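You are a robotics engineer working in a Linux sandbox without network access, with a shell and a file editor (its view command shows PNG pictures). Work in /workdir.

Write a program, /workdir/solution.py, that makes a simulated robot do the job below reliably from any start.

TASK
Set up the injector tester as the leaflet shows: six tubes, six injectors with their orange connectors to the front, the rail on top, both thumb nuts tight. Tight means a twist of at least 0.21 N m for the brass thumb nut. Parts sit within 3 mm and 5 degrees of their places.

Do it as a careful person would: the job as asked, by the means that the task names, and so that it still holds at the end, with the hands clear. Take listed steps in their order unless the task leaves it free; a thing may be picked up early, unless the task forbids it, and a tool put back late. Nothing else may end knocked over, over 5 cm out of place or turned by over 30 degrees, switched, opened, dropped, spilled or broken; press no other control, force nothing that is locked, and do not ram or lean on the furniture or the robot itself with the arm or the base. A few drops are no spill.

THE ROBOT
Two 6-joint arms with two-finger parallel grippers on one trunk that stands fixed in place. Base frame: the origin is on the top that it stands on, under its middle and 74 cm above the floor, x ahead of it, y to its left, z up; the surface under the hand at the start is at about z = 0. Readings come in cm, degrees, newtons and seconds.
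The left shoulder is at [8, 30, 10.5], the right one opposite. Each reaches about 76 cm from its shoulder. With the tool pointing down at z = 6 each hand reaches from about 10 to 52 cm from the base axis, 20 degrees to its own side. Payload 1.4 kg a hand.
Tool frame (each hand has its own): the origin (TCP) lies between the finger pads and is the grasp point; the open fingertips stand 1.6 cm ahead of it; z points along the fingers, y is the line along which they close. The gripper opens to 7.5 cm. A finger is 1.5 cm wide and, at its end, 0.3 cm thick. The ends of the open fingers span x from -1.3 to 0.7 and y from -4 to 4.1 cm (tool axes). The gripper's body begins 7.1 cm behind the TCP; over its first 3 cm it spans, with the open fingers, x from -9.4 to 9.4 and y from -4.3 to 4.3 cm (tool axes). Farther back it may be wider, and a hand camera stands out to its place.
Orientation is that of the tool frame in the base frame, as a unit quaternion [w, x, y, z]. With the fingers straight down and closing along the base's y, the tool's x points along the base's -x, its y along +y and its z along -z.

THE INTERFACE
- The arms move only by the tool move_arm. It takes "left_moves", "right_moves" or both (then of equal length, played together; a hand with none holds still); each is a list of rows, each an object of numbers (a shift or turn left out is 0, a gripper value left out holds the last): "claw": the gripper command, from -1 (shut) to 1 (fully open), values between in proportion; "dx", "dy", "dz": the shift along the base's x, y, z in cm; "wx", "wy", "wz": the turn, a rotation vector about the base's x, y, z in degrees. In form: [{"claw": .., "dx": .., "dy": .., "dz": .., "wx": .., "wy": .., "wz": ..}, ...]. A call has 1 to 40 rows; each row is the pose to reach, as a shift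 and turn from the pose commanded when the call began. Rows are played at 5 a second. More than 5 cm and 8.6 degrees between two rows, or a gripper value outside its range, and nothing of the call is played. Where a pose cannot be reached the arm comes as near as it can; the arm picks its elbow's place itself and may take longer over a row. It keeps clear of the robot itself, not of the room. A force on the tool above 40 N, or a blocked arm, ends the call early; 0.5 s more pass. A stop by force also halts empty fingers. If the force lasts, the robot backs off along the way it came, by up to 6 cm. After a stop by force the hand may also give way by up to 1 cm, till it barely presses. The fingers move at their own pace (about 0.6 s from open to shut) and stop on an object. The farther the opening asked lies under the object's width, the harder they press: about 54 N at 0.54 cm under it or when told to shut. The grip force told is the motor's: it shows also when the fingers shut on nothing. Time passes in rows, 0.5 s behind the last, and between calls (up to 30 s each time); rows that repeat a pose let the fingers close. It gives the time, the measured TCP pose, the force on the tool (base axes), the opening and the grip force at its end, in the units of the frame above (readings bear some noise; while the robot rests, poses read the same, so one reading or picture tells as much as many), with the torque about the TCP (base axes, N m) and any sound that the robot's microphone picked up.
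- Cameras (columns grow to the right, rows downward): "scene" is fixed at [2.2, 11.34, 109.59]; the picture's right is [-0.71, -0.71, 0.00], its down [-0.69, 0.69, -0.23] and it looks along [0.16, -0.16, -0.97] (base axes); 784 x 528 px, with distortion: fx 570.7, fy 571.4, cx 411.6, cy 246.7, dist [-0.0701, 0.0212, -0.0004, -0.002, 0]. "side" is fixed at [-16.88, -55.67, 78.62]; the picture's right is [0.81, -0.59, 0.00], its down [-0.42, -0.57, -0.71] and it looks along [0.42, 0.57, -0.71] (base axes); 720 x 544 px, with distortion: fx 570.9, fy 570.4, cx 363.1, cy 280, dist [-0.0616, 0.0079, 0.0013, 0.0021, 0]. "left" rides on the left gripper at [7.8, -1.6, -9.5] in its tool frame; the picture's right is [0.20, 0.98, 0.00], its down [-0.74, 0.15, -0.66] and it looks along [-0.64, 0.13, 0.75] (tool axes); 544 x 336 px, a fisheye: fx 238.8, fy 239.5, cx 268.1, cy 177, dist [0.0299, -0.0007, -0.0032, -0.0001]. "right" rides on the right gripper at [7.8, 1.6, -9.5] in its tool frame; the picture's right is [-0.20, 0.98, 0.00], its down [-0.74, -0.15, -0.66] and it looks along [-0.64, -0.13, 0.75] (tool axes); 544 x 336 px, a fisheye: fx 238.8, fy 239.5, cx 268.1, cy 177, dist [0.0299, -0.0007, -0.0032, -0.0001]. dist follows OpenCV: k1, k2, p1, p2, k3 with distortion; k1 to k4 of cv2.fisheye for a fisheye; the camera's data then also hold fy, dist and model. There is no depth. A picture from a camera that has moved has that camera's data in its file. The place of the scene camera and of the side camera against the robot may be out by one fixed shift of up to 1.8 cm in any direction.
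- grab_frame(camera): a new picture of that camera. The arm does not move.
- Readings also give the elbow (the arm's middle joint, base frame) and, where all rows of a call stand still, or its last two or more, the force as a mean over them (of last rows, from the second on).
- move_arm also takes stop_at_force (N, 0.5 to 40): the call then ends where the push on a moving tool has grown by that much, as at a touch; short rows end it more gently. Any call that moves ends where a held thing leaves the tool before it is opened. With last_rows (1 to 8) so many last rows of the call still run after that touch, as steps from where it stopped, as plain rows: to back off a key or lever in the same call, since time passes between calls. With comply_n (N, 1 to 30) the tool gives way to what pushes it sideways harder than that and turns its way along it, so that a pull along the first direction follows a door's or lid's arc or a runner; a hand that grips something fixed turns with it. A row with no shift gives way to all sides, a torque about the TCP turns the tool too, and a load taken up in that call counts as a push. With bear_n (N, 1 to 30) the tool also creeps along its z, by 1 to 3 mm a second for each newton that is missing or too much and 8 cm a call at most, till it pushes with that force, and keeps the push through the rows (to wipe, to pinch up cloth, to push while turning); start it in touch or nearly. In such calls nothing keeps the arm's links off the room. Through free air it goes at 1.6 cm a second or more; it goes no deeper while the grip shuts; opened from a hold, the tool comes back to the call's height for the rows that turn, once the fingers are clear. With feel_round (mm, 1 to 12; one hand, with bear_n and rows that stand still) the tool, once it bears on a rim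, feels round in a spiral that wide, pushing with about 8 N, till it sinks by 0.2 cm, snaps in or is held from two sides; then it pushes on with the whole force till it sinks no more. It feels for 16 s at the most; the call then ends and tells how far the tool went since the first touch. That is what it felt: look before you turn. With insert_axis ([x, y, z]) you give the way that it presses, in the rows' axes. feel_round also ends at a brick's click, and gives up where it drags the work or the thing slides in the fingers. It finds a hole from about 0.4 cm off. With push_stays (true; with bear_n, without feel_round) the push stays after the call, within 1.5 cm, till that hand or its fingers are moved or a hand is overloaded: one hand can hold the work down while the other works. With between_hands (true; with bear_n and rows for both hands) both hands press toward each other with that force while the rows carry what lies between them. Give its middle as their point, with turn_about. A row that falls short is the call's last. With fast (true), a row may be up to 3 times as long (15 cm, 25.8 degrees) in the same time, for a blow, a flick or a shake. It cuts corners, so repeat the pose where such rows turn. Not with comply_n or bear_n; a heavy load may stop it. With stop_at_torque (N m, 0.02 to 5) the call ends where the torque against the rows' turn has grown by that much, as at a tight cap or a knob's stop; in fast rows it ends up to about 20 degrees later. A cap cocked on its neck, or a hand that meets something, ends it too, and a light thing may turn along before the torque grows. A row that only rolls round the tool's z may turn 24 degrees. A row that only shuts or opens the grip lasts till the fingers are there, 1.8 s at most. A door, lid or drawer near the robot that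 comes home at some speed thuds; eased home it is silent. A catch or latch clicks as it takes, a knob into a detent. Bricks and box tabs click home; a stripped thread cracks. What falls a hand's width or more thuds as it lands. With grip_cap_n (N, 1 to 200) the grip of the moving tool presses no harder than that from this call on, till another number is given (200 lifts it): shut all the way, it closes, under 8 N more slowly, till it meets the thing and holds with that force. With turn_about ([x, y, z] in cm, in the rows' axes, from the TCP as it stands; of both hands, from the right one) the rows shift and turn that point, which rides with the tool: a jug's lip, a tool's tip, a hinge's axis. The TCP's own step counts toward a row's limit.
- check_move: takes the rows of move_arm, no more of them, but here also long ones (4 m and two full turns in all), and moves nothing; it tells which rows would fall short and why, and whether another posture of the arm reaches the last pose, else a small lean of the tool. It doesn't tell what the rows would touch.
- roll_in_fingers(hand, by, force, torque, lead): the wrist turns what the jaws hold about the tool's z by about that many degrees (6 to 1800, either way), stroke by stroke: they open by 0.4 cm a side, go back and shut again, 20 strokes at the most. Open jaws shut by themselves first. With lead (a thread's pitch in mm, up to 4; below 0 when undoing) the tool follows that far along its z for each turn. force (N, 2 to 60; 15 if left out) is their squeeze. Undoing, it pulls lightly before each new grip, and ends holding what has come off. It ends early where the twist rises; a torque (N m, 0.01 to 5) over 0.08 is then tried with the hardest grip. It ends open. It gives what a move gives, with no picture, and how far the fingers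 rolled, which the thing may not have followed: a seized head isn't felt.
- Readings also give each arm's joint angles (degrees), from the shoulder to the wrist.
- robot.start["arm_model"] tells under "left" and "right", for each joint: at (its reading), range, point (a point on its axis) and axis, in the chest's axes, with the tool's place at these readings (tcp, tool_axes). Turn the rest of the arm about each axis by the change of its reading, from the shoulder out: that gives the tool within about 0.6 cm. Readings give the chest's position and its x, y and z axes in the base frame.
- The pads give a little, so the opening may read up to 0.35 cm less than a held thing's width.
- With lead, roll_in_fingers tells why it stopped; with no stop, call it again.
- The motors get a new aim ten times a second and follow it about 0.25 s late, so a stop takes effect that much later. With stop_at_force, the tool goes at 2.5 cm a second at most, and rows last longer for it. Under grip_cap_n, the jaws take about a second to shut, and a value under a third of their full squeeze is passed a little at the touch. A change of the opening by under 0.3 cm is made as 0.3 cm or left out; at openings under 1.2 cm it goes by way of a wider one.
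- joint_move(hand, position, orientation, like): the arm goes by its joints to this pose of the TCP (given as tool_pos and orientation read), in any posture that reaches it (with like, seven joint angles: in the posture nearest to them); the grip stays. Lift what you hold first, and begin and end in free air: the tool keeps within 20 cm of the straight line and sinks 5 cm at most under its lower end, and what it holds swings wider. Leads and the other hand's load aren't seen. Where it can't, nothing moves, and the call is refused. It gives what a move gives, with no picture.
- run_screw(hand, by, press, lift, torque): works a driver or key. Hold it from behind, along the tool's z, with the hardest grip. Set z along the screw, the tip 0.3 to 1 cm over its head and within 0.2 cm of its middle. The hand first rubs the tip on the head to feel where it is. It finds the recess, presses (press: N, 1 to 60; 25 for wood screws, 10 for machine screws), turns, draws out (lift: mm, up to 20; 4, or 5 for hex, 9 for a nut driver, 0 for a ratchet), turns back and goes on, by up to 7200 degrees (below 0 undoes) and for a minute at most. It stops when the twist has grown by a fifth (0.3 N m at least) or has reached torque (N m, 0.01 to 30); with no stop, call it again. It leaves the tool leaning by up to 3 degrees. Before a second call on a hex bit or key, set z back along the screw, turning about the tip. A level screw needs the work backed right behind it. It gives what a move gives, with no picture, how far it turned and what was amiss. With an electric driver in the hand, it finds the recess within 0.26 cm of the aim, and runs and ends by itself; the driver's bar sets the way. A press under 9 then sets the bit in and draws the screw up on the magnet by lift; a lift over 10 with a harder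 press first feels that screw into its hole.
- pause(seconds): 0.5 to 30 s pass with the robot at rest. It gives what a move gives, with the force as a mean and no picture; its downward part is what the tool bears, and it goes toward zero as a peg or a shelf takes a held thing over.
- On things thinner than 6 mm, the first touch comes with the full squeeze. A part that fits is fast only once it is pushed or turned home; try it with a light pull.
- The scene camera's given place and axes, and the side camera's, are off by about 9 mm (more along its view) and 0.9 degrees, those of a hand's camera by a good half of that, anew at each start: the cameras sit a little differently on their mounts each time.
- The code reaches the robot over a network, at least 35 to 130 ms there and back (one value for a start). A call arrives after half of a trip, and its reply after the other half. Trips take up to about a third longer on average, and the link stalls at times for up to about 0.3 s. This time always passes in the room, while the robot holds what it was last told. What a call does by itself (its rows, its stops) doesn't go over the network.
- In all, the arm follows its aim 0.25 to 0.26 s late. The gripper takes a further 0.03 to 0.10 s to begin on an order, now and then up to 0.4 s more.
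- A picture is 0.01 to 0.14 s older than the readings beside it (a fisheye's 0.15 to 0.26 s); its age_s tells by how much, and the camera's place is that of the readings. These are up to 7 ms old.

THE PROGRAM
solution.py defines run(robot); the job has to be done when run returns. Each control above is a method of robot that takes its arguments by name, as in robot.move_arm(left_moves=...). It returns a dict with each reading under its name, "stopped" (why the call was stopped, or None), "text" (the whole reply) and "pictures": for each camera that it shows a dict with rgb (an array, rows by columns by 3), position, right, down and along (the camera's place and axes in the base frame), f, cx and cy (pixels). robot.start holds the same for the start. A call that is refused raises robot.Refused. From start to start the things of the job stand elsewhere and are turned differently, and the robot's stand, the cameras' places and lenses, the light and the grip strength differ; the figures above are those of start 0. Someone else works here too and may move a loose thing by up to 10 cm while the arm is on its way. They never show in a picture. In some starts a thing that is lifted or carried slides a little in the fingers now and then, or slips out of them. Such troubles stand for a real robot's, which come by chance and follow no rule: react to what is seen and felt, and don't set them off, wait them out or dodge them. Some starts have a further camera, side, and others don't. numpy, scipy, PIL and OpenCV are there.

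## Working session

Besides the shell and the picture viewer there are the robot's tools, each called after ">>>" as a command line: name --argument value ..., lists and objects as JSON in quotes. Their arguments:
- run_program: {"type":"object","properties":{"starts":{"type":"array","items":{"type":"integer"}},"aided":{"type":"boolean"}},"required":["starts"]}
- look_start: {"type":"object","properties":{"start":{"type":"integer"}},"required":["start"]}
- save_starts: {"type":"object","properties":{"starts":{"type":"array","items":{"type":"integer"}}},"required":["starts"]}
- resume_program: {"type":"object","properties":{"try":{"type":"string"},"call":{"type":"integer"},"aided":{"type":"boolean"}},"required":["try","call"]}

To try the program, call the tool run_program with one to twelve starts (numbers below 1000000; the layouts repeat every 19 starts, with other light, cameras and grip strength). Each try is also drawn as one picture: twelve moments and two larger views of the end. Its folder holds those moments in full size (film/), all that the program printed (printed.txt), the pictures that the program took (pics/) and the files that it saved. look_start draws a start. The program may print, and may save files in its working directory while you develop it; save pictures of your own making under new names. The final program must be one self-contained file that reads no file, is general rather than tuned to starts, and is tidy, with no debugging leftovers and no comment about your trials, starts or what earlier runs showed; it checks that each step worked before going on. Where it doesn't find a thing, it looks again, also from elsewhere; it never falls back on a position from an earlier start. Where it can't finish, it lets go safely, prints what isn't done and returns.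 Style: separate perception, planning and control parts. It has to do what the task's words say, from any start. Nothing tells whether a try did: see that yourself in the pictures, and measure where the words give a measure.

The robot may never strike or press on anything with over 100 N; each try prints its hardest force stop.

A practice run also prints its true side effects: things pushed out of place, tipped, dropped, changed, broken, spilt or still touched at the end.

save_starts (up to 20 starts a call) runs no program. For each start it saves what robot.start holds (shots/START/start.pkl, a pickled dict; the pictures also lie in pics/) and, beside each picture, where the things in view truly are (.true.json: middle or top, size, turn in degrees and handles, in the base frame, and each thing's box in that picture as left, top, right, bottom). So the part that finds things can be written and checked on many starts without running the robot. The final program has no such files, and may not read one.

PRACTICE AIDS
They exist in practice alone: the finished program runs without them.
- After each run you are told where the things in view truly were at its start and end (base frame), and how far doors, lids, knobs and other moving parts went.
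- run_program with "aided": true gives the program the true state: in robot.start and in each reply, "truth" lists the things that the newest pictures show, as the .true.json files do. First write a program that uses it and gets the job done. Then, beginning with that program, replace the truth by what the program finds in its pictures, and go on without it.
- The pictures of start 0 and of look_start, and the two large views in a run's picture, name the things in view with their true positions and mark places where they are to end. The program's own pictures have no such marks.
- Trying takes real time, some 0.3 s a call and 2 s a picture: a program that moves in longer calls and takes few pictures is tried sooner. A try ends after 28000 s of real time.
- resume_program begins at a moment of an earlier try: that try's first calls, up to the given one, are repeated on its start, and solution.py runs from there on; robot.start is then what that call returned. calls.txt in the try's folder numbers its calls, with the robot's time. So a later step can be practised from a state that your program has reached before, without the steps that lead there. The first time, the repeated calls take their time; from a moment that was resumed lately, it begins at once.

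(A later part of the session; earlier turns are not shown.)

>>> run_program --starts '[100,101,102,103,104,105,106,107,108,109,112,113]' --aided true

```text
start 100: the program ran to its end; ended at 2130 s after 1058 calls; force stops 0; side effects: none; picture: runs/027_start100/film.png
truly, at the start (base frame, cm): measuring tube middle [17.7, 21.0, 5.0], turned -118.0 degrees; fuel injector middle [18.2, -35.9, 4.0], turned -55.0 degrees; measuring tube middle [23.0, 14.9, 5.0], turned -97.0 degrees; fuel injector middle [21.0, -40.0, 4.0], turned -55.0 degrees; measuring tube middle [15.3, 30.8, 5.0], turned -93.0 degrees; fuel injector middle [23.9, -44.2, 4.0], turned -55.0 degrees; measuring tube middle [42.1, 21.1, 5.0], turned -119.0 degrees; fuel injector middle [23.6, -32.2, 4.0], turned -55.0 degrees; measuring tube middle [26.4, 21.7, 5.0], turned -74.0 degrees; fuel injector middle [26.4, -36.3, 4.0], turned -55.0 degrees; measuring tube middle [35.6, 25.8, 5.0], turned -125.0 degrees; fuel injector middle [29.2, -40.5, 4.0], turned -55.0 degrees; red fuel rail middle [44.8, 0.6, 2.1], turned -97.0 degrees; brass thumb nut middle [51.5, 25.6, 1.0], turned 0.0 degrees; brass thumb nut middle [38.5, -30.4, 1.0], turned -82.0 degrees; injector holder middle [24.1, -37.9, 1.1], turned -55.0 degrees
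truly, at the end (base frame, cm): measuring tube middle [31.5, -11.9, 7.0], turned 152.0 degrees; fuel injector middle [30.8, -2.7, 13.8], turned -90.0 degrees; measuring tube middle [31.5, -16.5, 7.0], turned 163.0 degrees; fuel injector middle [30.7, 1.9, 13.8], turned -90.0 degrees; measuring tube middle [31.5, -7.3, 7.0], turned 157.0 degrees; fuel injector middle [30.8, -16.5, 13.8], turned -90.0 degrees; measuring tube middle [31.5, -2.7, 7.0], turned 161.0 degrees; fuel injector middle [30.8, -11.9, 13.8], turned -90.0 degrees; measuring tube middle [31.5, 1.9, 7.0], turned -114.0 degrees; fuel injector middle [30.8, -7.3, 13.8], turned -90.0 degrees; measuring tube middle [31.5, 6.5, 7.0], turned 155.0 degrees; fuel injector middle [30.8, 6.5, 13.8], turned -89.0 degrees; red fuel rail middle [31.5, -5.0, 18.0], turned -90.0 degrees; brass thumb nut middle [31.5, 10.2, 19.5], turned -48.0 degrees; brass thumb nut middle [31.5, -20.2, 19.5], turned -38.0 degrees; injector holder middle [24.1, -37.9, 1.1], turned -55.0 degrees
All steps are carried out.
[217] TROUBLE something is not where it was [] [1058] calls 1058 real 3239.29 in calls 2994.52

start 101: the program ran to its end; ended at 2136 s after 1017 calls; force stops 0; side effects: none; picture: runs/027_start101/film.png
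truly, at the start (base frame, cm): measuring tube middle [24.1, 28.8, 5.0], turned -90.0 degrees; fuel injector middle [24.2, -22.0, 4.0], turned -88.0 degrees; measuring tube middle [21.6, 34.0, 5.0], turned -72.0 degrees; fuel injector middle [24.3, -27.0, 4.0], turned -88.0 degrees; measuring tube middle [28.9, 46.6, 5.0], turned -107.0 degrees; fuel injector middle [24.5, -32.0, 4.0], turned -88.0 degrees; measuring tube middle [40.0, 30.4, 5.0], turned -121.0 degrees; fuel injector middle [30.7, -21.8, 4.0], turned -88.0 degrees; measuring tube middle [47.5, 38.3, 5.0], turned -171.0 degrees; fuel injector middle [30.8, -26.8, 4.0], turned -88.0 degrees; measuring tube middle [34.1, 36.6, 5.0], turned -79.0 degrees; fuel injector middle [31.0, -31.8, 4.0], turned -88.0 degrees; red fuel rail middle [44.7, 9.0, 2.1], turned -98.0 degrees; brass thumb nut middle [47.2, 29.9, 1.0], turned 85.0 degrees; brass thumb nut middle [40.5, -20.9, 1.0], turned -77.0 degrees; injector holder middle [28.1, -26.9, 1.1], turned -88.0 degrees
truly, at the end (base frame, cm): measuring tube middle [31.5, 7.3, 7.0], turned -119.0 degrees; fuel injector middle [30.8, 7.3, 13.8], turned -90.0 degrees; measuring tube middle [31.5, -1.9, 7.0], turned -132.0 degrees; fuel injector middle [30.8, 2.7, 13.8], turned -89.0 degrees; measuring tube middle [31.5, 2.7, 7.0], turned 32.0 degrees; fuel injector middle [30.8, -6.5, 13.8], turned -90.0 degrees; measuring tube middle [31.5, -6.5, 7.0], turned 158.0 degrees; fuel injector middle [30.8, -1.9, 13.8], turned -90.0 degrees; measuring tube middle [31.5, 11.9, 7.0], turned 108.0 degrees; fuel injector middle [30.8, 11.9, 13.8], turned -90.0 degrees; measuring tube middle [31.5, 16.5, 7.0], turned -118.0 degrees; fuel injector middle [30.8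, 16.5, 13.8], turned -90.0 degrees; red fuel rail middle [31.5, 5.0, 18.0], turned -90.0 degrees; brass thumb nut middle [31.5, 20.2, 19.5], turned 13.0 degrees; brass thumb nut middle [31.5, -10.2, 19.5], turned 7.0 degrees
All steps are carried out.
[51] TROUBLE the left arm stopped: stopped in row 10 (left hand): the held thing [1017] calls 1017 real 3152.06 in calls 2862.76

start 102: the program ran to its end; ended at 1867 s after 898 calls; force stops 0; side effects: none; picture: runs/027_start102/film.png
truly, at the start (base frame, cm): measuring tube middle [20.7, 20.0, 5.0], turned -90.0 degrees; fuel injector middle [25.8, -22.0, 4.0], turned -121.0 degrees; measuring tube middle [20.6, 25.9, 5.0], turned -116.0 degrees; fuel injector middle [23.2, -26.3, 4.0], turned -121.0 degrees; measuring tube middle [21.5, 35.3, 5.0], turned -78.0 degrees; fuel injector middle [20.6, -30.6, 4.0], turned -121.0 degrees; measuring tube middle [27.5, 32.0, 5.0], turned -98.0 degrees; fuel injector middle [31.3, -25.4, 4.0], turned -121.0 degrees; measuring tube middle [30.4, 39.2, 5.0], turned -76.0 degrees; fuel injector middle [28.8, -29.7, 4.0], turned -121.0 degrees; measuring tube middle [23.3, 44.6, 5.0], turned -107.0 degrees; fuel injector middle [26.2, -33.9, 4.0], turned -121.0 degrees; red fuel rail middle [45.8, 11.5, 2.1], turned -89.0 degrees; brass thumb nut middle [41.5, 36.2, 1.0], turned -132.0 degrees; brass thumb nut middle [42.4, -24.8, 1.0], turned -58.0 degrees; injector holder middle [26.4, -28.3, 1.1], turned -121.0 degrees
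truly, at the end (base frame, cm): measuring tube middle [31.5, 2.7, 7.0], turned 179.0 degrees; fuel injector middle [30.7, 16.5, 13.8], turned -89.0 degrees; measuring tube middle [31.5, 7.3, 7.0], turned -117.0 degrees; fuel injector middle [30.8, -1.9, 13.8], turned -90.0 degrees; measuring tube middle [31.5, -1.9, 7.0], turned 152.0 degrees; fuel injector middle [30.8, 2.7, 13.8], turned -90.0 degrees; measuring tube middle [31.5, 11.9, 7.0], turned 150.0 degrees; fuel injector middle [30.7, -6.5, 13.8], turned -90.0 degrees; measuring tube middle [31.5, -6.5, 7.0], turned -143.0 degrees; fuel injector middle [30.7, 11.9, 13.8], turned -91.0 degrees; measuring tube middle [31.5, 16.5, 7.0], turned 124.0 degrees; fuel injector middle [30.7, 7.3, 13.8], turned -89.0 degrees; red fuel rail middle [31.5, 5.0, 18.1], turned -90.0 degrees; brass thumb nut middle [31.5, 20.2, 19.6], turned -112.0 degrees; brass thumb nut middle [31.5, -10.2, 19.5], turned 35.0 degrees
All steps are carried out.
 [898] calls 898 real 2743.77 in calls 2551.71

start 103: the program ran to its end; ended at 1818 s after 884 calls; force stops 0; side effects: none; picture: runs/027_start103/film.png
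truly, at the start (base frame, cm): measuring tube middle [19.8, 17.1, 5.0], turned -62.0 degrees; fuel injector middle [22.0, -30.0, 4.0], turned -99.0 degrees; measuring tube middle [26.1, 22.0, 5.0], turned -141.0 degrees; fuel injector middle [21.2, -34.9, 4.0], turned -99.0 degrees; measuring tube middle [24.3, 30.7, 5.0], turned -103.0 degrees; fuel injector middle [20.5, -39.9, 4.0], turned -99.0 degrees; measuring tube middle [33.0, 19.7, 5.0], turned -91.0 degrees; fuel injector middle [28.4, -31.0, 4.0], turned -99.0 degrees; measuring tube middle [32.6, 26.2, 5.0], turned -110.0 degrees; fuel injector middle [27.7, -35.9, 4.0], turned -99.0 degrees; measuring tube middle [46.3, 34.1, 5.0], turned -86.0 degrees; fuel injector middle [26.9, -40.8, 4.0], turned -99.0 degrees; red fuel rail middle [43.9, -3.6, 2.1], turned 99.0 degrees; brass thumb nut middle [42.1, 23.2, 1.0], turned -53.0 degrees; brass thumb nut middle [46.3, -28.2, 1.0], turned -179.0 degrees; injector holder middle [25.0, -35.5, 1.1], turned -99.0 degrees
truly, at the end (base frame, cm): measuring tube middle [31.5, 6.5, 7.0], turned -92.0 degrees; fuel injector middle [30.8, -7.3, 13.8], turned -89.0 degrees; measuring tube middle [31.5, 1.9, 7.0], turned 132.0 degrees; fuel injector middle [30.8, -2.7, 13.8], turned -90.0 degrees; measuring tube middle [31.5, -7.3, 7.0], turned -153.0 degrees; fuel injector middle [30.8, -11.9, 13.8], turned -90.0 degrees; measuring tube middle [31.5, -2.7, 7.0], turned -161.0 degrees; fuel injector middle [30.8, 1.9, 13.8], turned -90.0 degrees; measuring tube middle [31.5, -11.9, 7.0], turned -109.0 degrees; fuel injector middle [30.7, -16.5, 13.8], turned -90.0 degrees; measuring tube middle [31.5, -16.5, 7.0], turned -156.0 degrees; fuel injector middle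 [30.8, 6.5, 13.8], turned -90.0 degrees; red fuel rail middle [31.5, -5.0, 18.0], turned 90.0 degrees; brass thumb nut middle [31.5, 10.2, 19.6], turned -46.0 degrees; brass thumb nut middle [31.5, -20.2, 19.5], turned -122.0 degrees; injector holder middle [25.0, -35.5, 1.1], turned -99.0 degrees
All steps are carried out.
 [884] calls 884 real 2497.55 in calls 2312.95

start 104: the program ran to its end; ended at 1783 s after 928 calls; force stops 0; side effects: none; picture: runs/027_start104/film.png
truly, at the start (base frame, cm): measuring tube middle [23.6, 47.7, 5.0], turned 67.0 degrees; fuel injector middle [19.7, -4.9, 4.0], turned -93.0 degrees; measuring tube middle [17.3, 57.4, 5.0], turned -103.0 degrees; fuel injector middle [19.4, -9.9, 4.0], turned -93.0 degrees; measuring tube middle [25.4, 57.7, 5.0], turned -148.0 degrees; fuel injector middle [19.1, -14.9, 4.0], turned -93.0 degrees; measuring tube middle [33.1, 49.9, 5.0], turned -101.0 degrees; fuel injector middle [26.2, -5.3, 4.0], turned -93.0 degrees; measuring tube middle [42.9, 56.5, 5.0], turned -1.0 degrees; fuel injector middle [25.9, -10.3, 4.0], turned -93.0 degrees; measuring tube middle [37.1, 65.2, 5.0], turned -85.0 degrees; fuel injector middle [25.6, -15.2, 4.0], turned -93.0 degrees; red fuel rail middle [46.8, 20.9, 2.1], turned -108.0 degrees; brass thumb nut middle [42.2, 51.4, 1.0], turned -125.0 degrees; brass thumb nut middle [40.2, -2.5, 1.0], turned -78.0 degrees; injector holder middle [23.2, -10.1, 1.1], turned -93.0 degrees
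truly, at the end (base frame, cm): measuring tube middle [31.5, 31.9, 7.0], turned -33.0 degrees; fuel injector middle [30.7, 31.9, 13.8], turned -90.0 degrees; measuring tube middle [31.5, 36.5, 7.0], turned -123.0 degrees; fuel injector middle [30.7, 13.5, 13.8], turned -89.0 degrees; measuring tube middle [31.5, 27.3, 7.0], turned 152.0 degrees; fuel injector middle [30.7, 18.1, 13.8], turned -90.0 degrees; measuring tube middle [31.5, 13.5, 7.0], turned -161.0 degrees; fuel injector middle [30.7, 27.3, 13.8], turned -90.0 degrees; measuring tube middle [31.5, 22.7, 7.0], turned -160.0 degrees; fuel injector middle [30.7, 36.5, 13.8], turned -90.0 degrees; measuring tube middle [31.5, 18.1, 7.0], turned 124.0 degrees; fuel injector middle [30.8, 22.7, 13.8], turned -90.0 degrees; red fuel rail middle [31.5, 25.0, 18.0], turned -90.0 degrees; brass thumb nut middle [31.5, 9.8, 19.5], turned 180.0 degrees; brass thumb nut middle [31.5, 40.2, 19.5], turned -107.0 degrees
All steps are carried out.
[427] TROUBLE the fingers missed the rail [] [928] calls 928 real 2759.23 in calls 2531.45

start 105: the program ran to its end; ended at 2061 s after 1041 calls; force stops 0; side effects: none; picture: runs/027_start105/film.png
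truly, at the start (base frame, cm): measuring tube middle [20.9, 16.3, 5.0], turned -99.0 degrees; fuel injector middle [22.6, -36.0, 4.0], turned -76.0 degrees; measuring tube middle [25.8, 25.0, 5.0], turned 85.0 degrees; fuel injector middle [23.8, -40.9, 4.0], turned -76.0 degrees; measuring tube middle [28.1, 31.9, 5.0], turned -77.0 degrees; fuel injector middle [25.0, -45.7, 4.0], turned -76.0 degrees; measuring tube middle [31.8, 20.2, 5.0], turned -107.0 degrees; fuel injector middle [28.9, -34.4, 4.0], turned -76.0 degrees; measuring tube middle [47.7, 25.7, 5.0], turned -88.0 degrees; fuel injector middle [30.1, -39.3, 4.0], turned -76.0 degrees; measuring tube middle [34.0, 33.7, 5.0], turned -64.0 degrees; fuel injector middle [31.3, -44.1, 4.0], turned -76.0 degrees; red fuel rail middle [48.7, 2.5, 2.1], turned -101.0 degrees; brass thumb nut middle [57.3, 19.7, 1.0], turned -58.0 degrees; brass thumb nut middle [50.1, -30.8, 1.0], turned -91.0 degrees; injector holder middle [27.5, -40.0, 1.1], turned -76.0 degrees
truly, at the end (base frame, cm): measuring tube middle [31.5, 6.5, 7.0], turned -139.0 degrees; fuel injector middle [30.8, -7.3, 13.8], turned -90.0 degrees; measuring tube middle [31.5, -2.7, 7.0], turned -15.0 degrees; fuel injector middle [30.8, -2.7, 13.8], turned -90.0 degrees; measuring tube middle [31.5, -7.3, 7.0], turned -158.0 degrees; fuel injector middle [30.8, 6.5, 13.8], turned -89.0 degrees; measuring tube middle [31.5, -11.9, 7.0], turned -147.0 degrees; fuel injector middle [30.8, -16.5, 13.8], turned -90.0 degrees; measuring tube middle [31.5, -16.5, 7.0], turned -99.0 degrees; fuel injector middle [30.8, -11.9, 13.8], turned -90.0 degrees; measuring tube middle [31.5, 1.9, 7.0], turned 176.0 degrees; fuel injector middle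 [30.8, 1.9, 13.8], turned -89.0 degrees; red fuel rail middle [31.6, -5.0, 18.0], turned -90.0 degrees; brass thumb nut middle [31.5, -20.2, 19.5], turned -126.0 degrees; brass thumb nut middle [31.5, 10.2, 19.6], turned 38.0 degrees; injector holder middle [27.5, -39.9, 1.1], turned -76.0 degrees
All steps are carried out.
[261] TROUBLE there is no room to take the injector as planned [] [1041] calls 1041 real 3110.86 in calls 2877.32

start 106: the program ran to its end; ended at 2009 s after 1041 calls; force stops 0; side effects: none; picture: runs/027_start106/film.png
truly, at the start (base frame, cm): measuring tube middle [39.6, 15.1, 5.0], turned -69.0 degrees; fuel injector middle [17.7, -33.8, 4.0], turned -86.0 degrees; measuring tube middle [21.0, 15.6, 5.0], turned -14.0 degrees; fuel injector middle [18.0, -38.8, 4.0], turned -86.0 degrees; measuring tube middle [26.9, 26.8, 5.0], turned -65.0 degrees; fuel injector middle [18.4, -43.8, 4.0], turned -86.0 degrees; measuring tube middle [45.2, 15.2, 5.0], turned -73.0 degrees; fuel injector middle [24.2, -33.3, 4.0], turned -86.0 degrees; measuring tube middle [37.0, 22.0, 5.0], turned -53.0 degrees; fuel injector middle [24.5, -38.3, 4.0], turned -86.0 degrees; measuring tube middle [25.7, 38.1, 5.0], turned -122.0 degrees; fuel injector middle [24.8, -43.3, 4.0], turned -86.0 degrees; red fuel rail middle [46.4, -8.0, 2.1], turned 71.0 degrees; brass thumb nut middle [47.1, 21.8, 1.0], turned 68.0 degrees; brass thumb nut middle [33.3, -30.4, 1.0], turned -67.0 degrees; injector holder middle [21.8, -38.5, 1.1], turned -86.0 degrees
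truly, at the end (base frame, cm): measuring tube middle [31.5, -2.7, 7.0], turned -138.0 degrees; fuel injector middle [30.8, -7.4, 13.8], turned -88.0 degrees; measuring tube middle [31.5, -16.5, 7.0], turned -104.0 degrees; fuel injector middle [30.8, -11.9, 13.8], turned -89.0 degrees; measuring tube middle [31.5, 1.9, 7.0], turned -75.0 degrees; fuel injector middle [30.8, -16.5, 13.8], turned -90.0 degrees; measuring tube middle [31.5, -7.3, 7.0], turned -141.0 degrees; fuel injector middle [30.8, -2.7, 13.8], turned -90.0 degrees; measuring tube middle [31.5, -11.9, 7.0], turned -53.0 degrees; fuel injector middle [30.8, 1.9, 13.8], turned -90.0 degrees; measuring tube middle [31.5, 6.5, 7.0], turned 139.0 degrees; fuel injector middle [30.8, 6.5, 13.8], turned -90.0 degrees; red fuel rail middle [31.6, -5.0, 18.0], turned 90.0 degrees; brass thumb nut middle [31.5, 10.2, 19.5], turned 45.0 degrees; brass thumb nut middle [31.5, -20.2, 19.5], turned -29.0 degrees; injector holder middle [21.8, -38.5, 1.1], turned -86.0 degrees
All steps are carried out.
 [1041] calls 1041 real 3426.27 in calls 3227.60

start 107: the program ran to its end; ended at 2261 s after 926 calls; force stops 0; side effects: none; picture: runs/027_start107/film.png
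truly, at the start (base frame, cm): measuring tube middle [22.8, 33.6, 5.0], turned -119.0 degrees; fuel injector middle [25.0, -27.0, 4.0], turned -55.0 degrees; measuring tube middle [41.2, 31.2, 5.0], turned -98.0 degrees; fuel injector middle [27.9, -31.1, 4.0], turned -55.0 degrees; measuring tube middle [30.8, 32.9, 5.0], turned -86.0 degrees; fuel injector middle [30.8, -35.2, 4.0], turned -55.0 degrees; measuring tube middle [36.2, 29.5, 5.0], turned -91.0 degrees; fuel injector middle [30.4, -23.3, 4.0], turned -55.0 degrees; measuring tube middle [47.5, 32.1, 5.0], turned -108.0 degrees; fuel injector middle [33.2, -27.4, 4.0], turned -55.0 degrees; measuring tube middle [26.8, 47.5, 5.0], turned 167.0 degrees; fuel injector middle [36.1, -31.4, 4.0], turned -55.0 degrees; red fuel rail middle [42.7, 3.4, 2.1], turned -95.0 degrees; brass thumb nut middle [55.5, 17.3, 1.0], turned -168.0 degrees; brass thumb nut middle [49.0, -9.7, 1.0], turned -112.0 degrees; injector holder middle [31.0, -28.9, 1.1], turned -55.0 degrees
truly, at the end (base frame, cm): measuring tube middle [31.6, -1.9, 7.0], turned 122.0 degrees; fuel injector middle [30.8, 2.7, 13.8], turned -90.0 degrees; measuring tube middle [31.5, 7.3, 7.0], turned -138.0 degrees; fuel injector middle [30.8, -1.9, 13.8], turned -90.0 degrees; measuring tube middle [31.5, -6.5, 7.0], turned 124.0 degrees; fuel injector middle [30.8, 16.5, 13.8], turned -89.0 degrees; measuring tube middle [31.5, 2.7, 7.0], turned -101.0 degrees; fuel injector middle [30.8, -6.5, 13.8], turned -90.0 degrees; measuring tube middle [31.5, 11.9, 7.0], turned 162.0 degrees; fuel injector middle [30.7, 7.3, 13.8], turned -90.0 degrees; measuring tube middle [31.5, 16.5, 7.0], turned 91.0 degrees; fuel injector middle [30.8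, 11.9, 13.8], turned -90.0 degrees; red fuel rail middle [31.5, 5.0, 18.0], turned -90.0 degrees; brass thumb nut middle [31.5, 20.2, 19.6], turned -115.0 degrees; brass thumb nut middle [31.5, -10.2, 19.5], turned -21.0 degrees
All steps are carried out.
 [926] calls 926 real 3037.89 in calls 2677.54

start 108: the program ran to its end; ended at 2160 s after 955 calls; force stops 0; side effects: none; picture: runs/027_start108/film.png
truly, at the start (base frame, cm): measuring tube middle [12.4, 9.7, 5.0], turned -86.0 degrees; fuel injector middle [19.2, -32.1, 4.0], turned -91.0 degrees; measuring tube middle [15.0, 26.0, 5.0], turned -120.0 degrees; fuel injector middle [19.1, -37.1, 4.0], turned -91.0 degrees; measuring tube middle [31.2, 33.5, 5.0], turned -112.0 degrees; fuel injector middle [19.0, -42.1, 4.0], turned -91.0 degrees; measuring tube middle [31.8, 12.1, 5.0], turned -116.0 degrees; fuel injector middle [25.7, -32.2, 4.0], turned -91.0 degrees; measuring tube middle [24.3, 24.9, 5.0], turned -58.0 degrees; fuel injector middle [25.6, -37.2, 4.0], turned -91.0 degrees; measuring tube middle [22.9, 31.5, 5.0], turned -123.0 degrees; fuel injector middle [25.5, -42.2, 4.0], turned -91.0 degrees; red fuel rail middle [35.1, -8.2, 2.1], turned 80.0 degrees; brass thumb nut middle [38.4, 14.9, 1.0], turned -58.0 degrees; brass thumb nut middle [36.6, -28.8, 1.0], turned -85.0 degrees; injector holder middle [22.9, -37.2, 1.1], turned -91.0 degrees
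truly, at the end (base frame, cm): measuring tube middle [21.5, -16.5, 7.0], turned -97.0 degrees; fuel injector middle [20.8, -7.3, 13.8], turned -90.0 degrees; measuring tube middle [21.5, -7.3, 7.0], turned 150.0 degrees; fuel injector middle [20.8, -2.7, 13.8], turned -90.0 degrees; measuring tube middle [21.5, 6.5, 7.0], turned 177.0 degrees; fuel injector middle [20.7, -16.4, 13.8], turned -90.0 degrees; measuring tube middle [21.5, 1.9, 7.0], turned -156.0 degrees; fuel injector middle [20.7, -11.8, 13.8], turned -90.0 degrees; measuring tube middle [21.5, -11.9, 7.0], turned -149.0 degrees; fuel injector middle [20.7, 1.9, 13.8], turned -90.0 degrees; measuring tube middle [21.5, -2.7, 7.0], turned -163.0 degrees; fuel injector middle [20.7, 6.5, 13.8], turned -90.0 degrees; red fuel rail middle [21.5, -5.0, 18.0], turned 90.0 degrees; brass thumb nut middle [21.5, 10.2, 19.6], turned -106.0 degrees; brass thumb nut middle [21.5, -20.2, 19.5], turned 27.0 degrees; injector holder middle [22.9, -37.2, 1.1], turned -91.0 degrees
All steps are carried out.
[251] TROUBLE something is not where it was []
[407] TROUBLE something is not where it was [] [955] calls 955 real 2806.42 in calls 2466.56

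start 109: the program ran to its end; ended at 1969 s after 992 calls; force stops 0; side effects: none; picture: runs/027_start109/film.png
truly, at the start (base frame, cm): measuring tube middle [21.8, -1.3, 5.0], turned -67.0 degrees; fuel injector middle [24.6, -53.5, 4.0], turned -106.0 degrees; measuring tube middle [29.1, 2.1, 5.0], turned -91.0 degrees; fuel injector middle [23.2, -58.3, 4.0], turned -106.0 degrees; measuring tube middle [26.6, 14.4, 5.0], turned 61.0 degrees; fuel injector middle [21.9, -63.1, 4.0], turned -106.0 degrees; measuring tube middle [43.6, 2.5, 5.0], turned -68.0 degrees; fuel injector middle [30.9, -55.3, 4.0], turned -106.0 degrees; measuring tube middle [37.7, 3.1, 5.0], turned -168.0 degrees; fuel injector middle [29.5, -60.1, 4.0], turned -106.0 degrees; measuring tube middle [35.2, 15.8, 5.0], turned -83.0 degrees; fuel injector middle [28.1, -64.9, 4.0], turned -106.0 degrees; red fuel rail middle [43.4, -20.8, 2.1], turned -99.0 degrees; brass thumb nut middle [51.8, 2.7, 1.0], turned -114.0 degrees; brass thumb nut middle [43.9, -52.7, 1.0], turned -113.0 degrees; leaflet middle [62.6, -28.9, 13.3], turned -85.0 degrees
truly, at the end (base frame, cm): measuring tube middle [31.5, -13.5, 7.0], turned -103.0 degrees; fuel injector middle [30.7, -18.1, 13.8], turned -90.0 degrees; measuring tube middle [31.5, -36.5, 7.0], turned -91.0 degrees; fuel injector middle [30.7, -36.5, 13.8], turned -90.0 degrees; measuring tube middle [31.5, -31.9, 7.0], turned 71.0 degrees; fuel injector middle [30.7, -13.5, 13.8], turned -90.0 degrees; measuring tube middle [31.5, -22.7, 7.0], turned -58.0 degrees; fuel injector middle [30.7, -27.2, 13.8], turned -90.0 degrees; measuring tube middle [31.5, -18.1, 7.0], turned -99.0 degrees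; fuel injector middle [30.8, -31.8, 13.8], turned -90.0 degrees; measuring tube middle [31.5, -27.3, 7.0], turned -71.0 degrees; fuel injector middle [30.7, -22.7, 13.8], turned -90.0 degrees; red fuel rail middle [31.5, -25.0, 18.0], turned 90.0 degrees; brass thumb nut middle [31.5, -9.8, 19.6], turned 171.0 degrees; brass thumb nut middle [31.5, -40.2, 19.5], turned -152.0 degrees; injector holder middle [26.9, -59.3, 1.1], turned -106.0 degrees
All steps are carried out.
[532] TROUBLE the right arm stopped: stopped in row 3 (right hand): the held thi
[552] TROUBLE something is not where it was [] [992] calls 992 real 2836.84 in calls 2579.54

start 112: the program ran to its end; ended at 2329 s after 1026 calls; force stops 0; side effects: none; picture: runs/027_start112/film.png
truly, at the start (base frame, cm): measuring tube middle [22.0, 10.4, 5.0], turned -104.0 degrees; fuel injector middle [28.6, -36.6, 4.0], turned -75.0 degrees; measuring tube middle [22.9, 25.8, 5.0], turned -124.0 degrees; fuel injector middle [29.8, -41.4, 4.0], turned -75.0 degrees; measuring tube middle [16.4, 31.0, 5.0], turned -115.0 degrees; fuel injector middle [31.1, -46.2, 4.0], turned -75.0 degrees; measuring tube middle [28.3, 18.5, 5.0], turned -72.0 degrees; fuel injector middle [34.8, -34.9, 4.0], turned -75.0 degrees; measuring tube middle [33.2, 26.8, 5.0], turned -72.0 degrees; fuel injector middle [36.1, -39.7, 4.0], turned -75.0 degrees; measuring tube middle [49.6, 33.6, 5.0], turned -4.0 degrees; fuel injector middle [37.4, -44.6, 4.0], turned -75.0 degrees; red fuel rail middle [40.3, -4.7, 2.1], turned -93.0 degrees; brass thumb nut middle [47.2, 6.4, 1.0], turned -84.0 degrees; brass thumb nut middle [47.3, -29.3, 1.0], turned -109.0 degrees; injector holder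 middle [33.5, -40.4, 1.1], turned -75.0 degrees
truly, at the end (base frame, cm): measuring tube middle [31.5, -11.9, 7.0], turned -114.0 degrees; fuel injector middle [30.8, 1.9, 13.8], turned -90.0 degrees; measuring tube middle [31.5, 1.9, 7.0], turned 175.0 degrees; fuel injector middle [30.7, -11.9, 13.8], turned -90.0 degrees; measuring tube middle [31.5, -7.3, 7.0], turned 134.0 degrees; fuel injector middle [30.7, 6.5, 13.8], turned -90.0 degrees; measuring tube middle [31.5, 6.5, 7.0], turned -32.0 degrees; fuel injector middle [30.7, -7.3, 13.8], turned -90.0 degrees; measuring tube middle [31.5, -16.5, 7.0], turned -113.0 degrees; fuel injector middle [30.8, -2.7, 13.8], turned -90.0 degrees; measuring tube middle [31.5, -2.7, 7.0], turned -25.0 degrees; fuel injector middle [30.8, -16.5, 13.8], turned -90.0 degrees; red fuel rail middle [31.5, -5.0, 18.0], turned -90.0 degrees; brass thumb nut middle [31.5, 10.2, 19.5], turned -42.0 degrees; brass thumb nut middle [31.5, -20.2, 19.5], turned -43.0 degrees
All steps are carried out.
[466] TROUBLE there is no room to put the rail down as it is held []
[505] TROUBLE the rail is not in the fingers as it should be []
[581] TROUBLE something is not where it was [] [1026] calls 1026 real 3112.03 in calls 2821.03

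start 113: the program ran to its end; ended at 1986 s after 918 calls; force stops 0; side effects: none; picture: runs/027_start113/film.png
truly, at the start (base frame, cm): measuring tube middle [18.6, 53.1, 5.0], turned -67.0 degrees; fuel injector middle [22.3, 0.3, 4.0], turned -114.0 degrees; measuring tube middle [23.7, 61.6, 5.0], turned -77.0 degrees; fuel injector middle [20.3, -4.3, 4.0], turned -114.0 degrees; measuring tube middle [13.1, 58.8, 5.0], turned -99.0 degrees; fuel injector middle [18.3, -8.9, 4.0], turned -114.0 degrees; measuring tube middle [28.4, 55.2, 5.0], turned 85.0 degrees; fuel injector middle [28.2, -2.3, 4.0], turned -114.0 degrees; measuring tube middle [38.6, 56.6, 5.0], turned -15.0 degrees; fuel injector middle [26.2, -6.9, 4.0], turned -114.0 degrees; measuring tube middle [30.3, 72.6, 5.0], turned -86.0 degrees; fuel injector middle [24.2, -11.5, 4.0], turned -114.0 degrees; red fuel rail middle [40.0, 28.3, 2.1], turned -72.0 degrees; brass thumb nut middle [43.6, 48.7, 1.0], turned -57.0 degrees; brass thumb nut middle [39.6, 6.1, 1.0], turned -114.0 degrees; leaflet middle [58.9, 18.2, 13.3], turned -88.0 degrees
truly, at the end (base frame, cm): measuring tube middle [26.5, 32.3, 7.0], turned 163.0 degrees; fuel injector middle [25.8, 18.5, 13.8], turned -90.0 degrees; measuring tube middle [26.5, 23.1, 7.0], turned -130.0 degrees; fuel injector middle [25.7, 36.9, 13.8], turned -90.0 degrees; measuring tube middle [26.5, 18.5, 7.0], turned 71.0 degrees; fuel injector middle [25.8, 23.1, 13.8], turned -90.0 degrees; measuring tube middle [26.5, 27.7, 7.0], turned 26.0 degrees; fuel injector middle [25.8, 27.7, 13.8], turned -90.0 degrees; measuring tube middle [26.5, 41.5, 7.0], turned -8.0 degrees; fuel injector middle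 [25.8, 32.3, 13.8], turned -90.0 degrees; measuring tube middle [26.5, 36.9, 7.0], turned -96.0 degrees; fuel injector middle [25.7, 41.5, 13.8], turned -89.0 degrees; red fuel rail middle [26.5, 30.0, 18.0], turned -90.0 degrees; brass thumb nut middle [26.5, 14.8, 19.5], turned 8.0 degrees; brass thumb nut middle [26.5, 45.2, 19.5], turned -66.0 degrees
All steps are carried out.
[267] TROUBLE there is no room to take the injector as planned [] [918] calls 918 real 2722.34 in calls 2383.93
```

```bash
cd /workdir; cp -r dev/src dev/src_v7; for s in 102 103 107 100; do echo $s; grep "twists" runs/027_start$s/notes.txt | sed 's/  */ /g' | cut -c1-150; done; cat dev/nutseq.py | head -30
```

```text
102
[710] twists 0.03 [ 0. 0.14 0.13 0.12 0.01 0.07 0.07 0.01 -0.12 0.05 0.09 0.03 0.08 -0.01 -0.01 -0.06 -0.04] ([31.5, -10.2, 19.6], -69.0, 0, [18.7, 20
[730] twists 0.03 [ 0. -0.05 -0.11 0.02 -0. -0.01 -0.03 0.04 0.09 0.06 0.07 -0.01 -0. 0.15 0.07 0.01 0.06] ([31.5, -10.2, 19.6], 164.0, 0, [18.6, 20.5
[750] twists 0.03 [ 0. -0.07 0.1 -0.03 -0.01 0.08 0.05 0.07 -0.01 -0.02 0.13 0.12 0.15 0.23 0.18 0.27 0.37] ([31.5, -10.2, 19.5], 49.0, 0, [18.6, 20.5
[761] twists 0.03 [0. 0.19 0.43 0.58 0.4 0.25 0.31 0.63] ([31.5, -10.2, 19.5], 39.0, 0, [18.6, 20.5])
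[771] twists 0.03 [0. 0.26 0.17 0.42 0.48 0.38 0.22 0.49] ([31.5, -10.2, 19.5], 36.0, 0, [18.6, 20.5])
[799] twists 0.04 [0. 0.28 0.28 0.24 0.28 0.27 0.37 0.38 0.45 0.45] ([31.5, 20.2, 19.6], -78.0, 0, [18.6, 20.5])
[808] twists 0.04 [0. 0.09 0.31 0.46 0.42 0.54] ([31.5, 20.2, 19.6], -103.0, 0, [18.6, 20.5])
[863] twists 0.01 [0. 0.36 0.31 0.42 0.56 0.4 0.27 0.51] ([31.5, -10.2, 19.5], 35.0, 0, [18.6, 20.5])
[871] twists 0.01 [0. 0.34 0.23 0.45 0.57] ([31.5, -10.2, 19.5], 35.0, 0, [18.6, 20.5])
[893] twists 0.02 [0. 0.21 0.47 0.54] ([31.5, 20.2, 19.6], -112.0, 0, [18.6, 20.5])
103
[697] twists 0.01 [0. 0.02 0.04 0.06 0.02 0.03 0.07 0.13 0.05 0.08 0.08 0.15 0.17 0.08 0.1 0.21] ([31.5, -20.2, 19.6], 17.0, 0, [18.6, 20.5])
[715] twists 0.01 [ 0. 0.08 0.09 0.01 0.08 0.07 0.15 -0.04 0.15 0.01 0.06 0.05 0.14 0.23 0.35 0.39] ([31.5, -20.2, 19.5], -102.0, 0, [18.6, 20.5])
[723] twists 0.01 [0. 0.38 0.18 0.41 0.63 0.69] ([31.5, -20.2, 19.5], -120.0, 0, [18.6, 20.5])
[732] twists 0.01 [0. 0.37 0.58 0.32 0.34 0.61] ([31.5, -20.2, 19.5], -121.0, 0, [18.6, 20.5])
[740] twists 0.01 [0. 0.36 0.58 0.43 0.21 0.55] ([31.5, -20.2, 19.5], -122.0, 0, [18.6, 20.5])
[767] twists 0.04 [0. 0.02 0.18 0.29 0.29 0.41 0.43 0.51 0.54] ([31.5, 10.2, 19.6], -11.0, 0, [18.6, 20.5])
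[777] twists 0.04 [0. 0.32 0.55 0.55] ([31.5, 10.2, 19.6], -34.0, 0, [18.6, 20.5])
[848] twists 0.03 [0. 0.38 0.66 0.41 0.23 0.56] ([31.5, -20.2, 19.5], -122.0, 0, [18.6, 20.5])
[856] twists 0.03 [0. 0.32 0.55 0.42 0.29 0.54] ([31.5, -20.2, 19.5], -122.0, 0, [18.6, 20.5])
[879] twists 0.02 [0. 0.3 0.38 0.56 0.62] ([31.5, 10.2, 19.6], -46.0, 0, [18.6, 20.5])
107
[766] twists -0.01 [ 0. 0.02 0.07 0.02 0.05 0.03 -0.04 0.14 0.12 0.13 0.13 0.13 0.12 0.11 0.15 0.15 0.01] ([31.5, -10.2, 19.6], 106.0, 0, [18.6, 20.5]
[785] twists -0.01 [ 0. 0.12 0.11 -0.02 -0.02 -0.03 -0.02 0.05 0. 0.01 0.05 0.06 0.15 0.26 0.13 0.26 0.45] ([31.5, -10.2, 19.5], -11.0, 0, [18.6, 20.5
[792] twists -0.01 [0. 0.2 0.42 0.61 0.55] ([31.5, -10.2, 19.5], -20.0, 0, [18.6, 20.5])
[820] twists 0.02 [0. 0.21 0.27 0.34 0.3 0.32 0.31 0.43 0.49 0.47] ([31.5, 20.2, 19.6], -72.0, 0, [18.6, 20.5])
[828] twists 0.02 [0. 0.28 0.44 0.39 0.53] ([31.5, 20.2, 19.6], -95.0, 0, [18.6, 20.5])
[892] twists 0.01 [0. 0.29 0.23 0.47 0.4 0.28 0.39 0.58] ([31.5, -10.2, 19.5], -21.0, 0, [18.6, 20.5])
[899] twists 0.01 [0. 0.25 0.19 0.53 0.45] ([31.5, -10.2, 19.5], -21.0, 0, [18.6, 20.5])
[921] twists 0.02 [0. 0.4 0.62 0.68] ([31.5, 20.2, 19.6], -115.0, 0, [18.6, 20.5])
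100
[796] twists 0.02 [0. 0.09 0.07 0.1 0.14 0.08 0.06 0.18 0.09 0.05 0.19 0.16 0.18 0.16 0.14 0.21] ([31.5, -20.2, 19.6], -169.0, 0, [18.7, 20.6])
[814] twists 0.02 [0. 0.14 0.09 0.16 0.12 0.04 0.11 0.12 0.15 0.13 0.14 0.11 0.18 0.11 0.04 0.04] ([31.5, -20.2, 19.6], 70.0, 0, [18.6, 20.5])
[833] twists 0.02 [ 0. 0.03 0.09 -0.05 -0.01 0.12 0.07 0.05 -0.01 0.01 0.14 0.14 0.09 0.34 0.49 0.34] ([31.5, -20.2, 19.5], -32.0, 0, [18.6, 20.5])
[842] twists 0.02 [0. 0.06 0.42 0.46 0.24 0.24 0.5 ] ([31.5, -20.2, 19.5], -34.0, 0, [18.6, 20.5])
[857] twists 0.02 [0. 0.06 0.36 0.43 0.22 0.13 0.49 0.43 0.33 0.33 0.56] ([31.5, -20.2, 19.5], -36.0, 0, [18.6, 20.5])
[867] twists 0.02 [0. 0.13 0.29 0.49 0.28 0.1 0.48] ([31.5, -20.2, 19.5], -36.0, 0, [18.6, 20.5])
[880] twists 0.02 [0. 0.05 0.32 0.44 0.26 0.09 0.32 0.51 0.33 0.24 0.53] ([31.5, -20.2, 19.5], -37.0, 0, [18.6, 20.5])
[891] twists 0.02 [0. 0.18 0.34 0.55 0.38 0.13 0.42 0.48] ([31.5, -20.2, 19.5], -38.0, 0, [18.6, 20.5])
[927] twists 0.05 [0. 0.11 0.07 0.1 0.11 0.07 0.1 0.11 0.11 0.23 0.08 0.18 0.17 0.19 0.13 0.13 0.17] ([31.5, 10.2, 19.6], -18.0, 0, [18.6, 20.5])
[935] twists 0.05 [0. 0.31 0.37 0.51 0.53] ([31.5, 10.2, 19.5], -46.0, 0, [18.6, 20.5])
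[986] twists 0.02 [0. 0.18 0.3 0.57 0.32 0.15 0.44] ([31.5, -20.2, 19.5], -38.0, 0, [18.6, 20.5])
[997] twists 0.02 [0. 0.12 0.29 0.52 0.38 0.19 0.42 0.61] ([31.5, -20.2, 19.5], -38.0, 0, [18.6, 20.5])
[1008] twists 0.02 [0. 0.19 0.27 0.54 0.31 0.2 0.43 0.57] ([31.5, -20.2, 19.5], -38.0, 0, [18.6, 20.5])
[1019] twists 0.02 [0. 0.15 0.21 0.56 0.38 0.16 0.44 0.52] ([31.5, -20.2, 19.5], -38.0, 0, [18.6, 20.5])
[1044] twists 0.03 [0. 0.41 0.18 0.35 0.52 0.46] ([31.5, 10.2, 19.5], -47.0, 0, [18.6, 20.5])
[1053] twists 0.03 [0. 0.42 0.24 0.26 0.56 0.45] ([31.5, 10.2, 19.5], -48.0, 0, [18.6, 20.5])
from util import *
import sys
def seq(d):
    L=pickle.load(open(d+'/log.pkl','rb'));rows=[];ang={};
    yc=[t for _,_,r,_ in L for t in r.get('truth') or [] if t['name'][-4:]=='rail'][-1]['centre'][1]
    for i,(name,kw,r,_) in enumerate(L):
        for t in r.get('truth') or []:
            if t['name'][-3:]=='nut' and 19<t['centre'][2]<20.35 and abs(abs(t['centre'][1]-yc)-15.2)<.2:
                k=int(t['centre'][1]<yc);a,y=ang.get(k,(0,t['yaw']));a+=(y-t['yaw']+30)%360-30;ang[k]=a,t['yaw'];tq=np.nan;F=[0]*3;T=[0]*3
                for h in HANDS:
                    if h+'_moves' in kw and r[h+'_grasp_force']>20 and abs(r[h+'_tool_pos'][1]-t['centre'][1])<3 and 'wz' in kw[h+'_moves'][0]:
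                        line=toolpose(r,h)[:3,:3]@WRIST_TO_TCP;T=r[h+'_wrist_torque'];tq=np.array(T)@line/line[2];F=r[h+'_wrist_force']
                rows.append((i,k,a,t['centre'][2],tq,*F,*T))
    return np.array(rows)
if __name__=='__main__':
    ims=[]
    for n in sys.argv[1:]:
        A=seq('../runs/'+n.replace('_','_start'));im=np.full((200,480,3),255,np.uint8);X=lambda a:int((a-1750)*1.);Y=lambda t:int(175-t*220)
        for a in range(1800,2300,100): cv2.line(im,(X(a),0),(X(a),200),(220,)*3);cv2.putText(im,str(a),(X(a)-15,196),0,.35,(0,0,0))
        for t in(0,.21,.5): cv2.line(im,(0,Y(t)),(480,Y(t)),(200,)*3)
        cv2.putText(im,n,(5,14),0,.45,(0,0,0));B=A[~np.isnan(A[:,4])]
        for p,q in zip(B,B[1:]):
            c=[(255,0,0),(0,0,255)][int(q[1])]
            if q[0]-p[0]==1: cv2.line(im,(X(p[2]),Y(p[4])),(X(q[2]),Y(q[4])),c,1,cv2.LINE_AA)
            else: cv2.circle(im,(X(q[2]),Y(q[4])),2+2*int(p[1]!=q[1]),c,1)
        ims.append(im)
    mont(ims,2,'../v/nut.png')
```

```bash
cd /workdir; grep "TROUBLE\|PLAN rail\|gripped\|lowered\| load " runs/027_start112/notes.txt | awk -F'[][]' '$2>425 && $2<575' | sed 's/  */ /g' | cut -c1-150 | grep -v "load 0.08"; grep "PLAN rail\|gripped" runs/027_start104/notes.txt | grep -A1 "PLAN rail" | cut -c1-150;  for r in runs/027*; do echo -n "$(basename $r | sed s/027_start//) "; grep -A12 "PLAN rail" $r/notes.txt | grep gripped | awk '{printf "%s,",$3}'; echo -n " "; done
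```

```text
[432] == PLAN rail right grip 1 9.81 [39.98 -4.91 0. -3.16 0.09] -> [31.23 -5.09 16. -0.1 0. ] [ 0.03 0.5 -0.87]
[444] gripped 2.60 [-1.4 0.2 1.3] 56.9
[446] load 0.35 0.89 132 [ 1.23 0.03 1.83 0.25 -0.31 0.37]
[446] load 0.70 0.86 132 [ 1.22 0.03 1.85 0.27 -0.26 0.39]
[446] CARRY TROUBLE there is no room to put the rail down as it is held []
[448] load 0.35 0.89 132 [-0.01 0.03 0.02 -0.06 -0.04 0.01]
[453] load 0.35 0.89 133 [ 0.01 0.03 -0. -0.06 -0.02 0.03]
[464] load 0.35 0.85 134 [-0.03 0.03 0.01 -0.11 0.87 -0.08]
[464] lowered 0 [-0.03 0.11 -0. 0.19 0.45 0.5 ] ([40.2, -4.6, 2.1], -93.0, 0, [0.0, 4.1])
[466] TROUBLE there is no room to put the rail down as it is held []
[481] == PLAN rail left grip 0 13.03 [39.91 -4.78 -0.04 -2.37 0.21] -> [31.2 -5.09 16. -0.12 0. ] [-0.3 -0.73 -0.61]
[493] gripped 1.30 [ 2.9 -0.7 4.6] 57.5
[495] load 0.35 0.18 39 [ 0.26 0. 0.22 0.05 -0.69 0.08]
[495] load 0.70 0.15 39 [ 0.11 -0. 0.43 0.42 -1.57 0.25]
[495] CARRY TROUBLE the rail is not in the fingers as it should be []
[497] load 0.35 0.22 36 [ 0.25 0. 0.24 -0.04 -1.33 -0.02]
[497] load 0.70 0.17 42 [ 0.15 -0. 0.38 -0.23 -2.52 -0.22]
[505] TROUBLE the rail is not in the fingers as it should be []
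[517] == PLAN rail left grip 0 16.26 [40.32 -4.76 -0.11 -3.74 0.26] -> [31.2 -5.09 16. -0.13 0. ] [-0.24 -0.55 -0.8 ]
[530] gripped 1.30 [-3.1 2.1 0.8] 56.9
[532] load 0.35 0.84 95 [-0.19 0.01 -0.12 -0.57 0.76 -0.1 ]
[536] load 0.35 0.78 98 [ 0.03 -0.01 0.02 0.03 -0.33 0.25]
[542] load 0.35 0.81 98 [ 0.02 -0.01 -0.15 0.3 0.2 0.04]
[546] load 0.35 0.79 98 [ 0.05 -0.01 -0.24 0.28 0.36 -0.1 ]
[549] load 0.35 0.80 98 [ 0.11 -0.01 -0.25 0.28 0.62 -0.05]
[564] load 0.35 0.78 96 [-0.07 0.01 -0.28 -0.36 0.91 -0.2 ]
[565] lowered 0 [ 0.02 -0.13 -0.01 -1.17 -0.08 0. ] ([31.5, -5.0, 18.1], -90.0, 0, [16.0, 20.1])
[414] == PLAN rail left grip 0 4.41 [ 46.99  20.88   0.   -18.61   0.01] -> [31.53 25.08 16.   -0.04  0.  ] [ 0.26 -0.43 -0.87]
[425] gripped 0.00 [-0.1  0.8  0.9] 44.3
[454] == PLAN rail left grip 0 4.39 [ 49.43  14.41   0.   -18.21   0.03] -> [31.54 25.08 16.   -0.05  0.  ] [ 0.39 -0.31 -0.87]
[463] gripped 1.32 [ 2.9 -0.9  3.9] 56.7
100 1.33, 101 1.34, 102 1.35, 103 1.33, 104 0.00,1.32, 105 1.33, 106 1.32, 107 1.33, 108 1.31, 109 1.32,1.32, 112 2.60,1.30,1.30, 113 1.33, 
```

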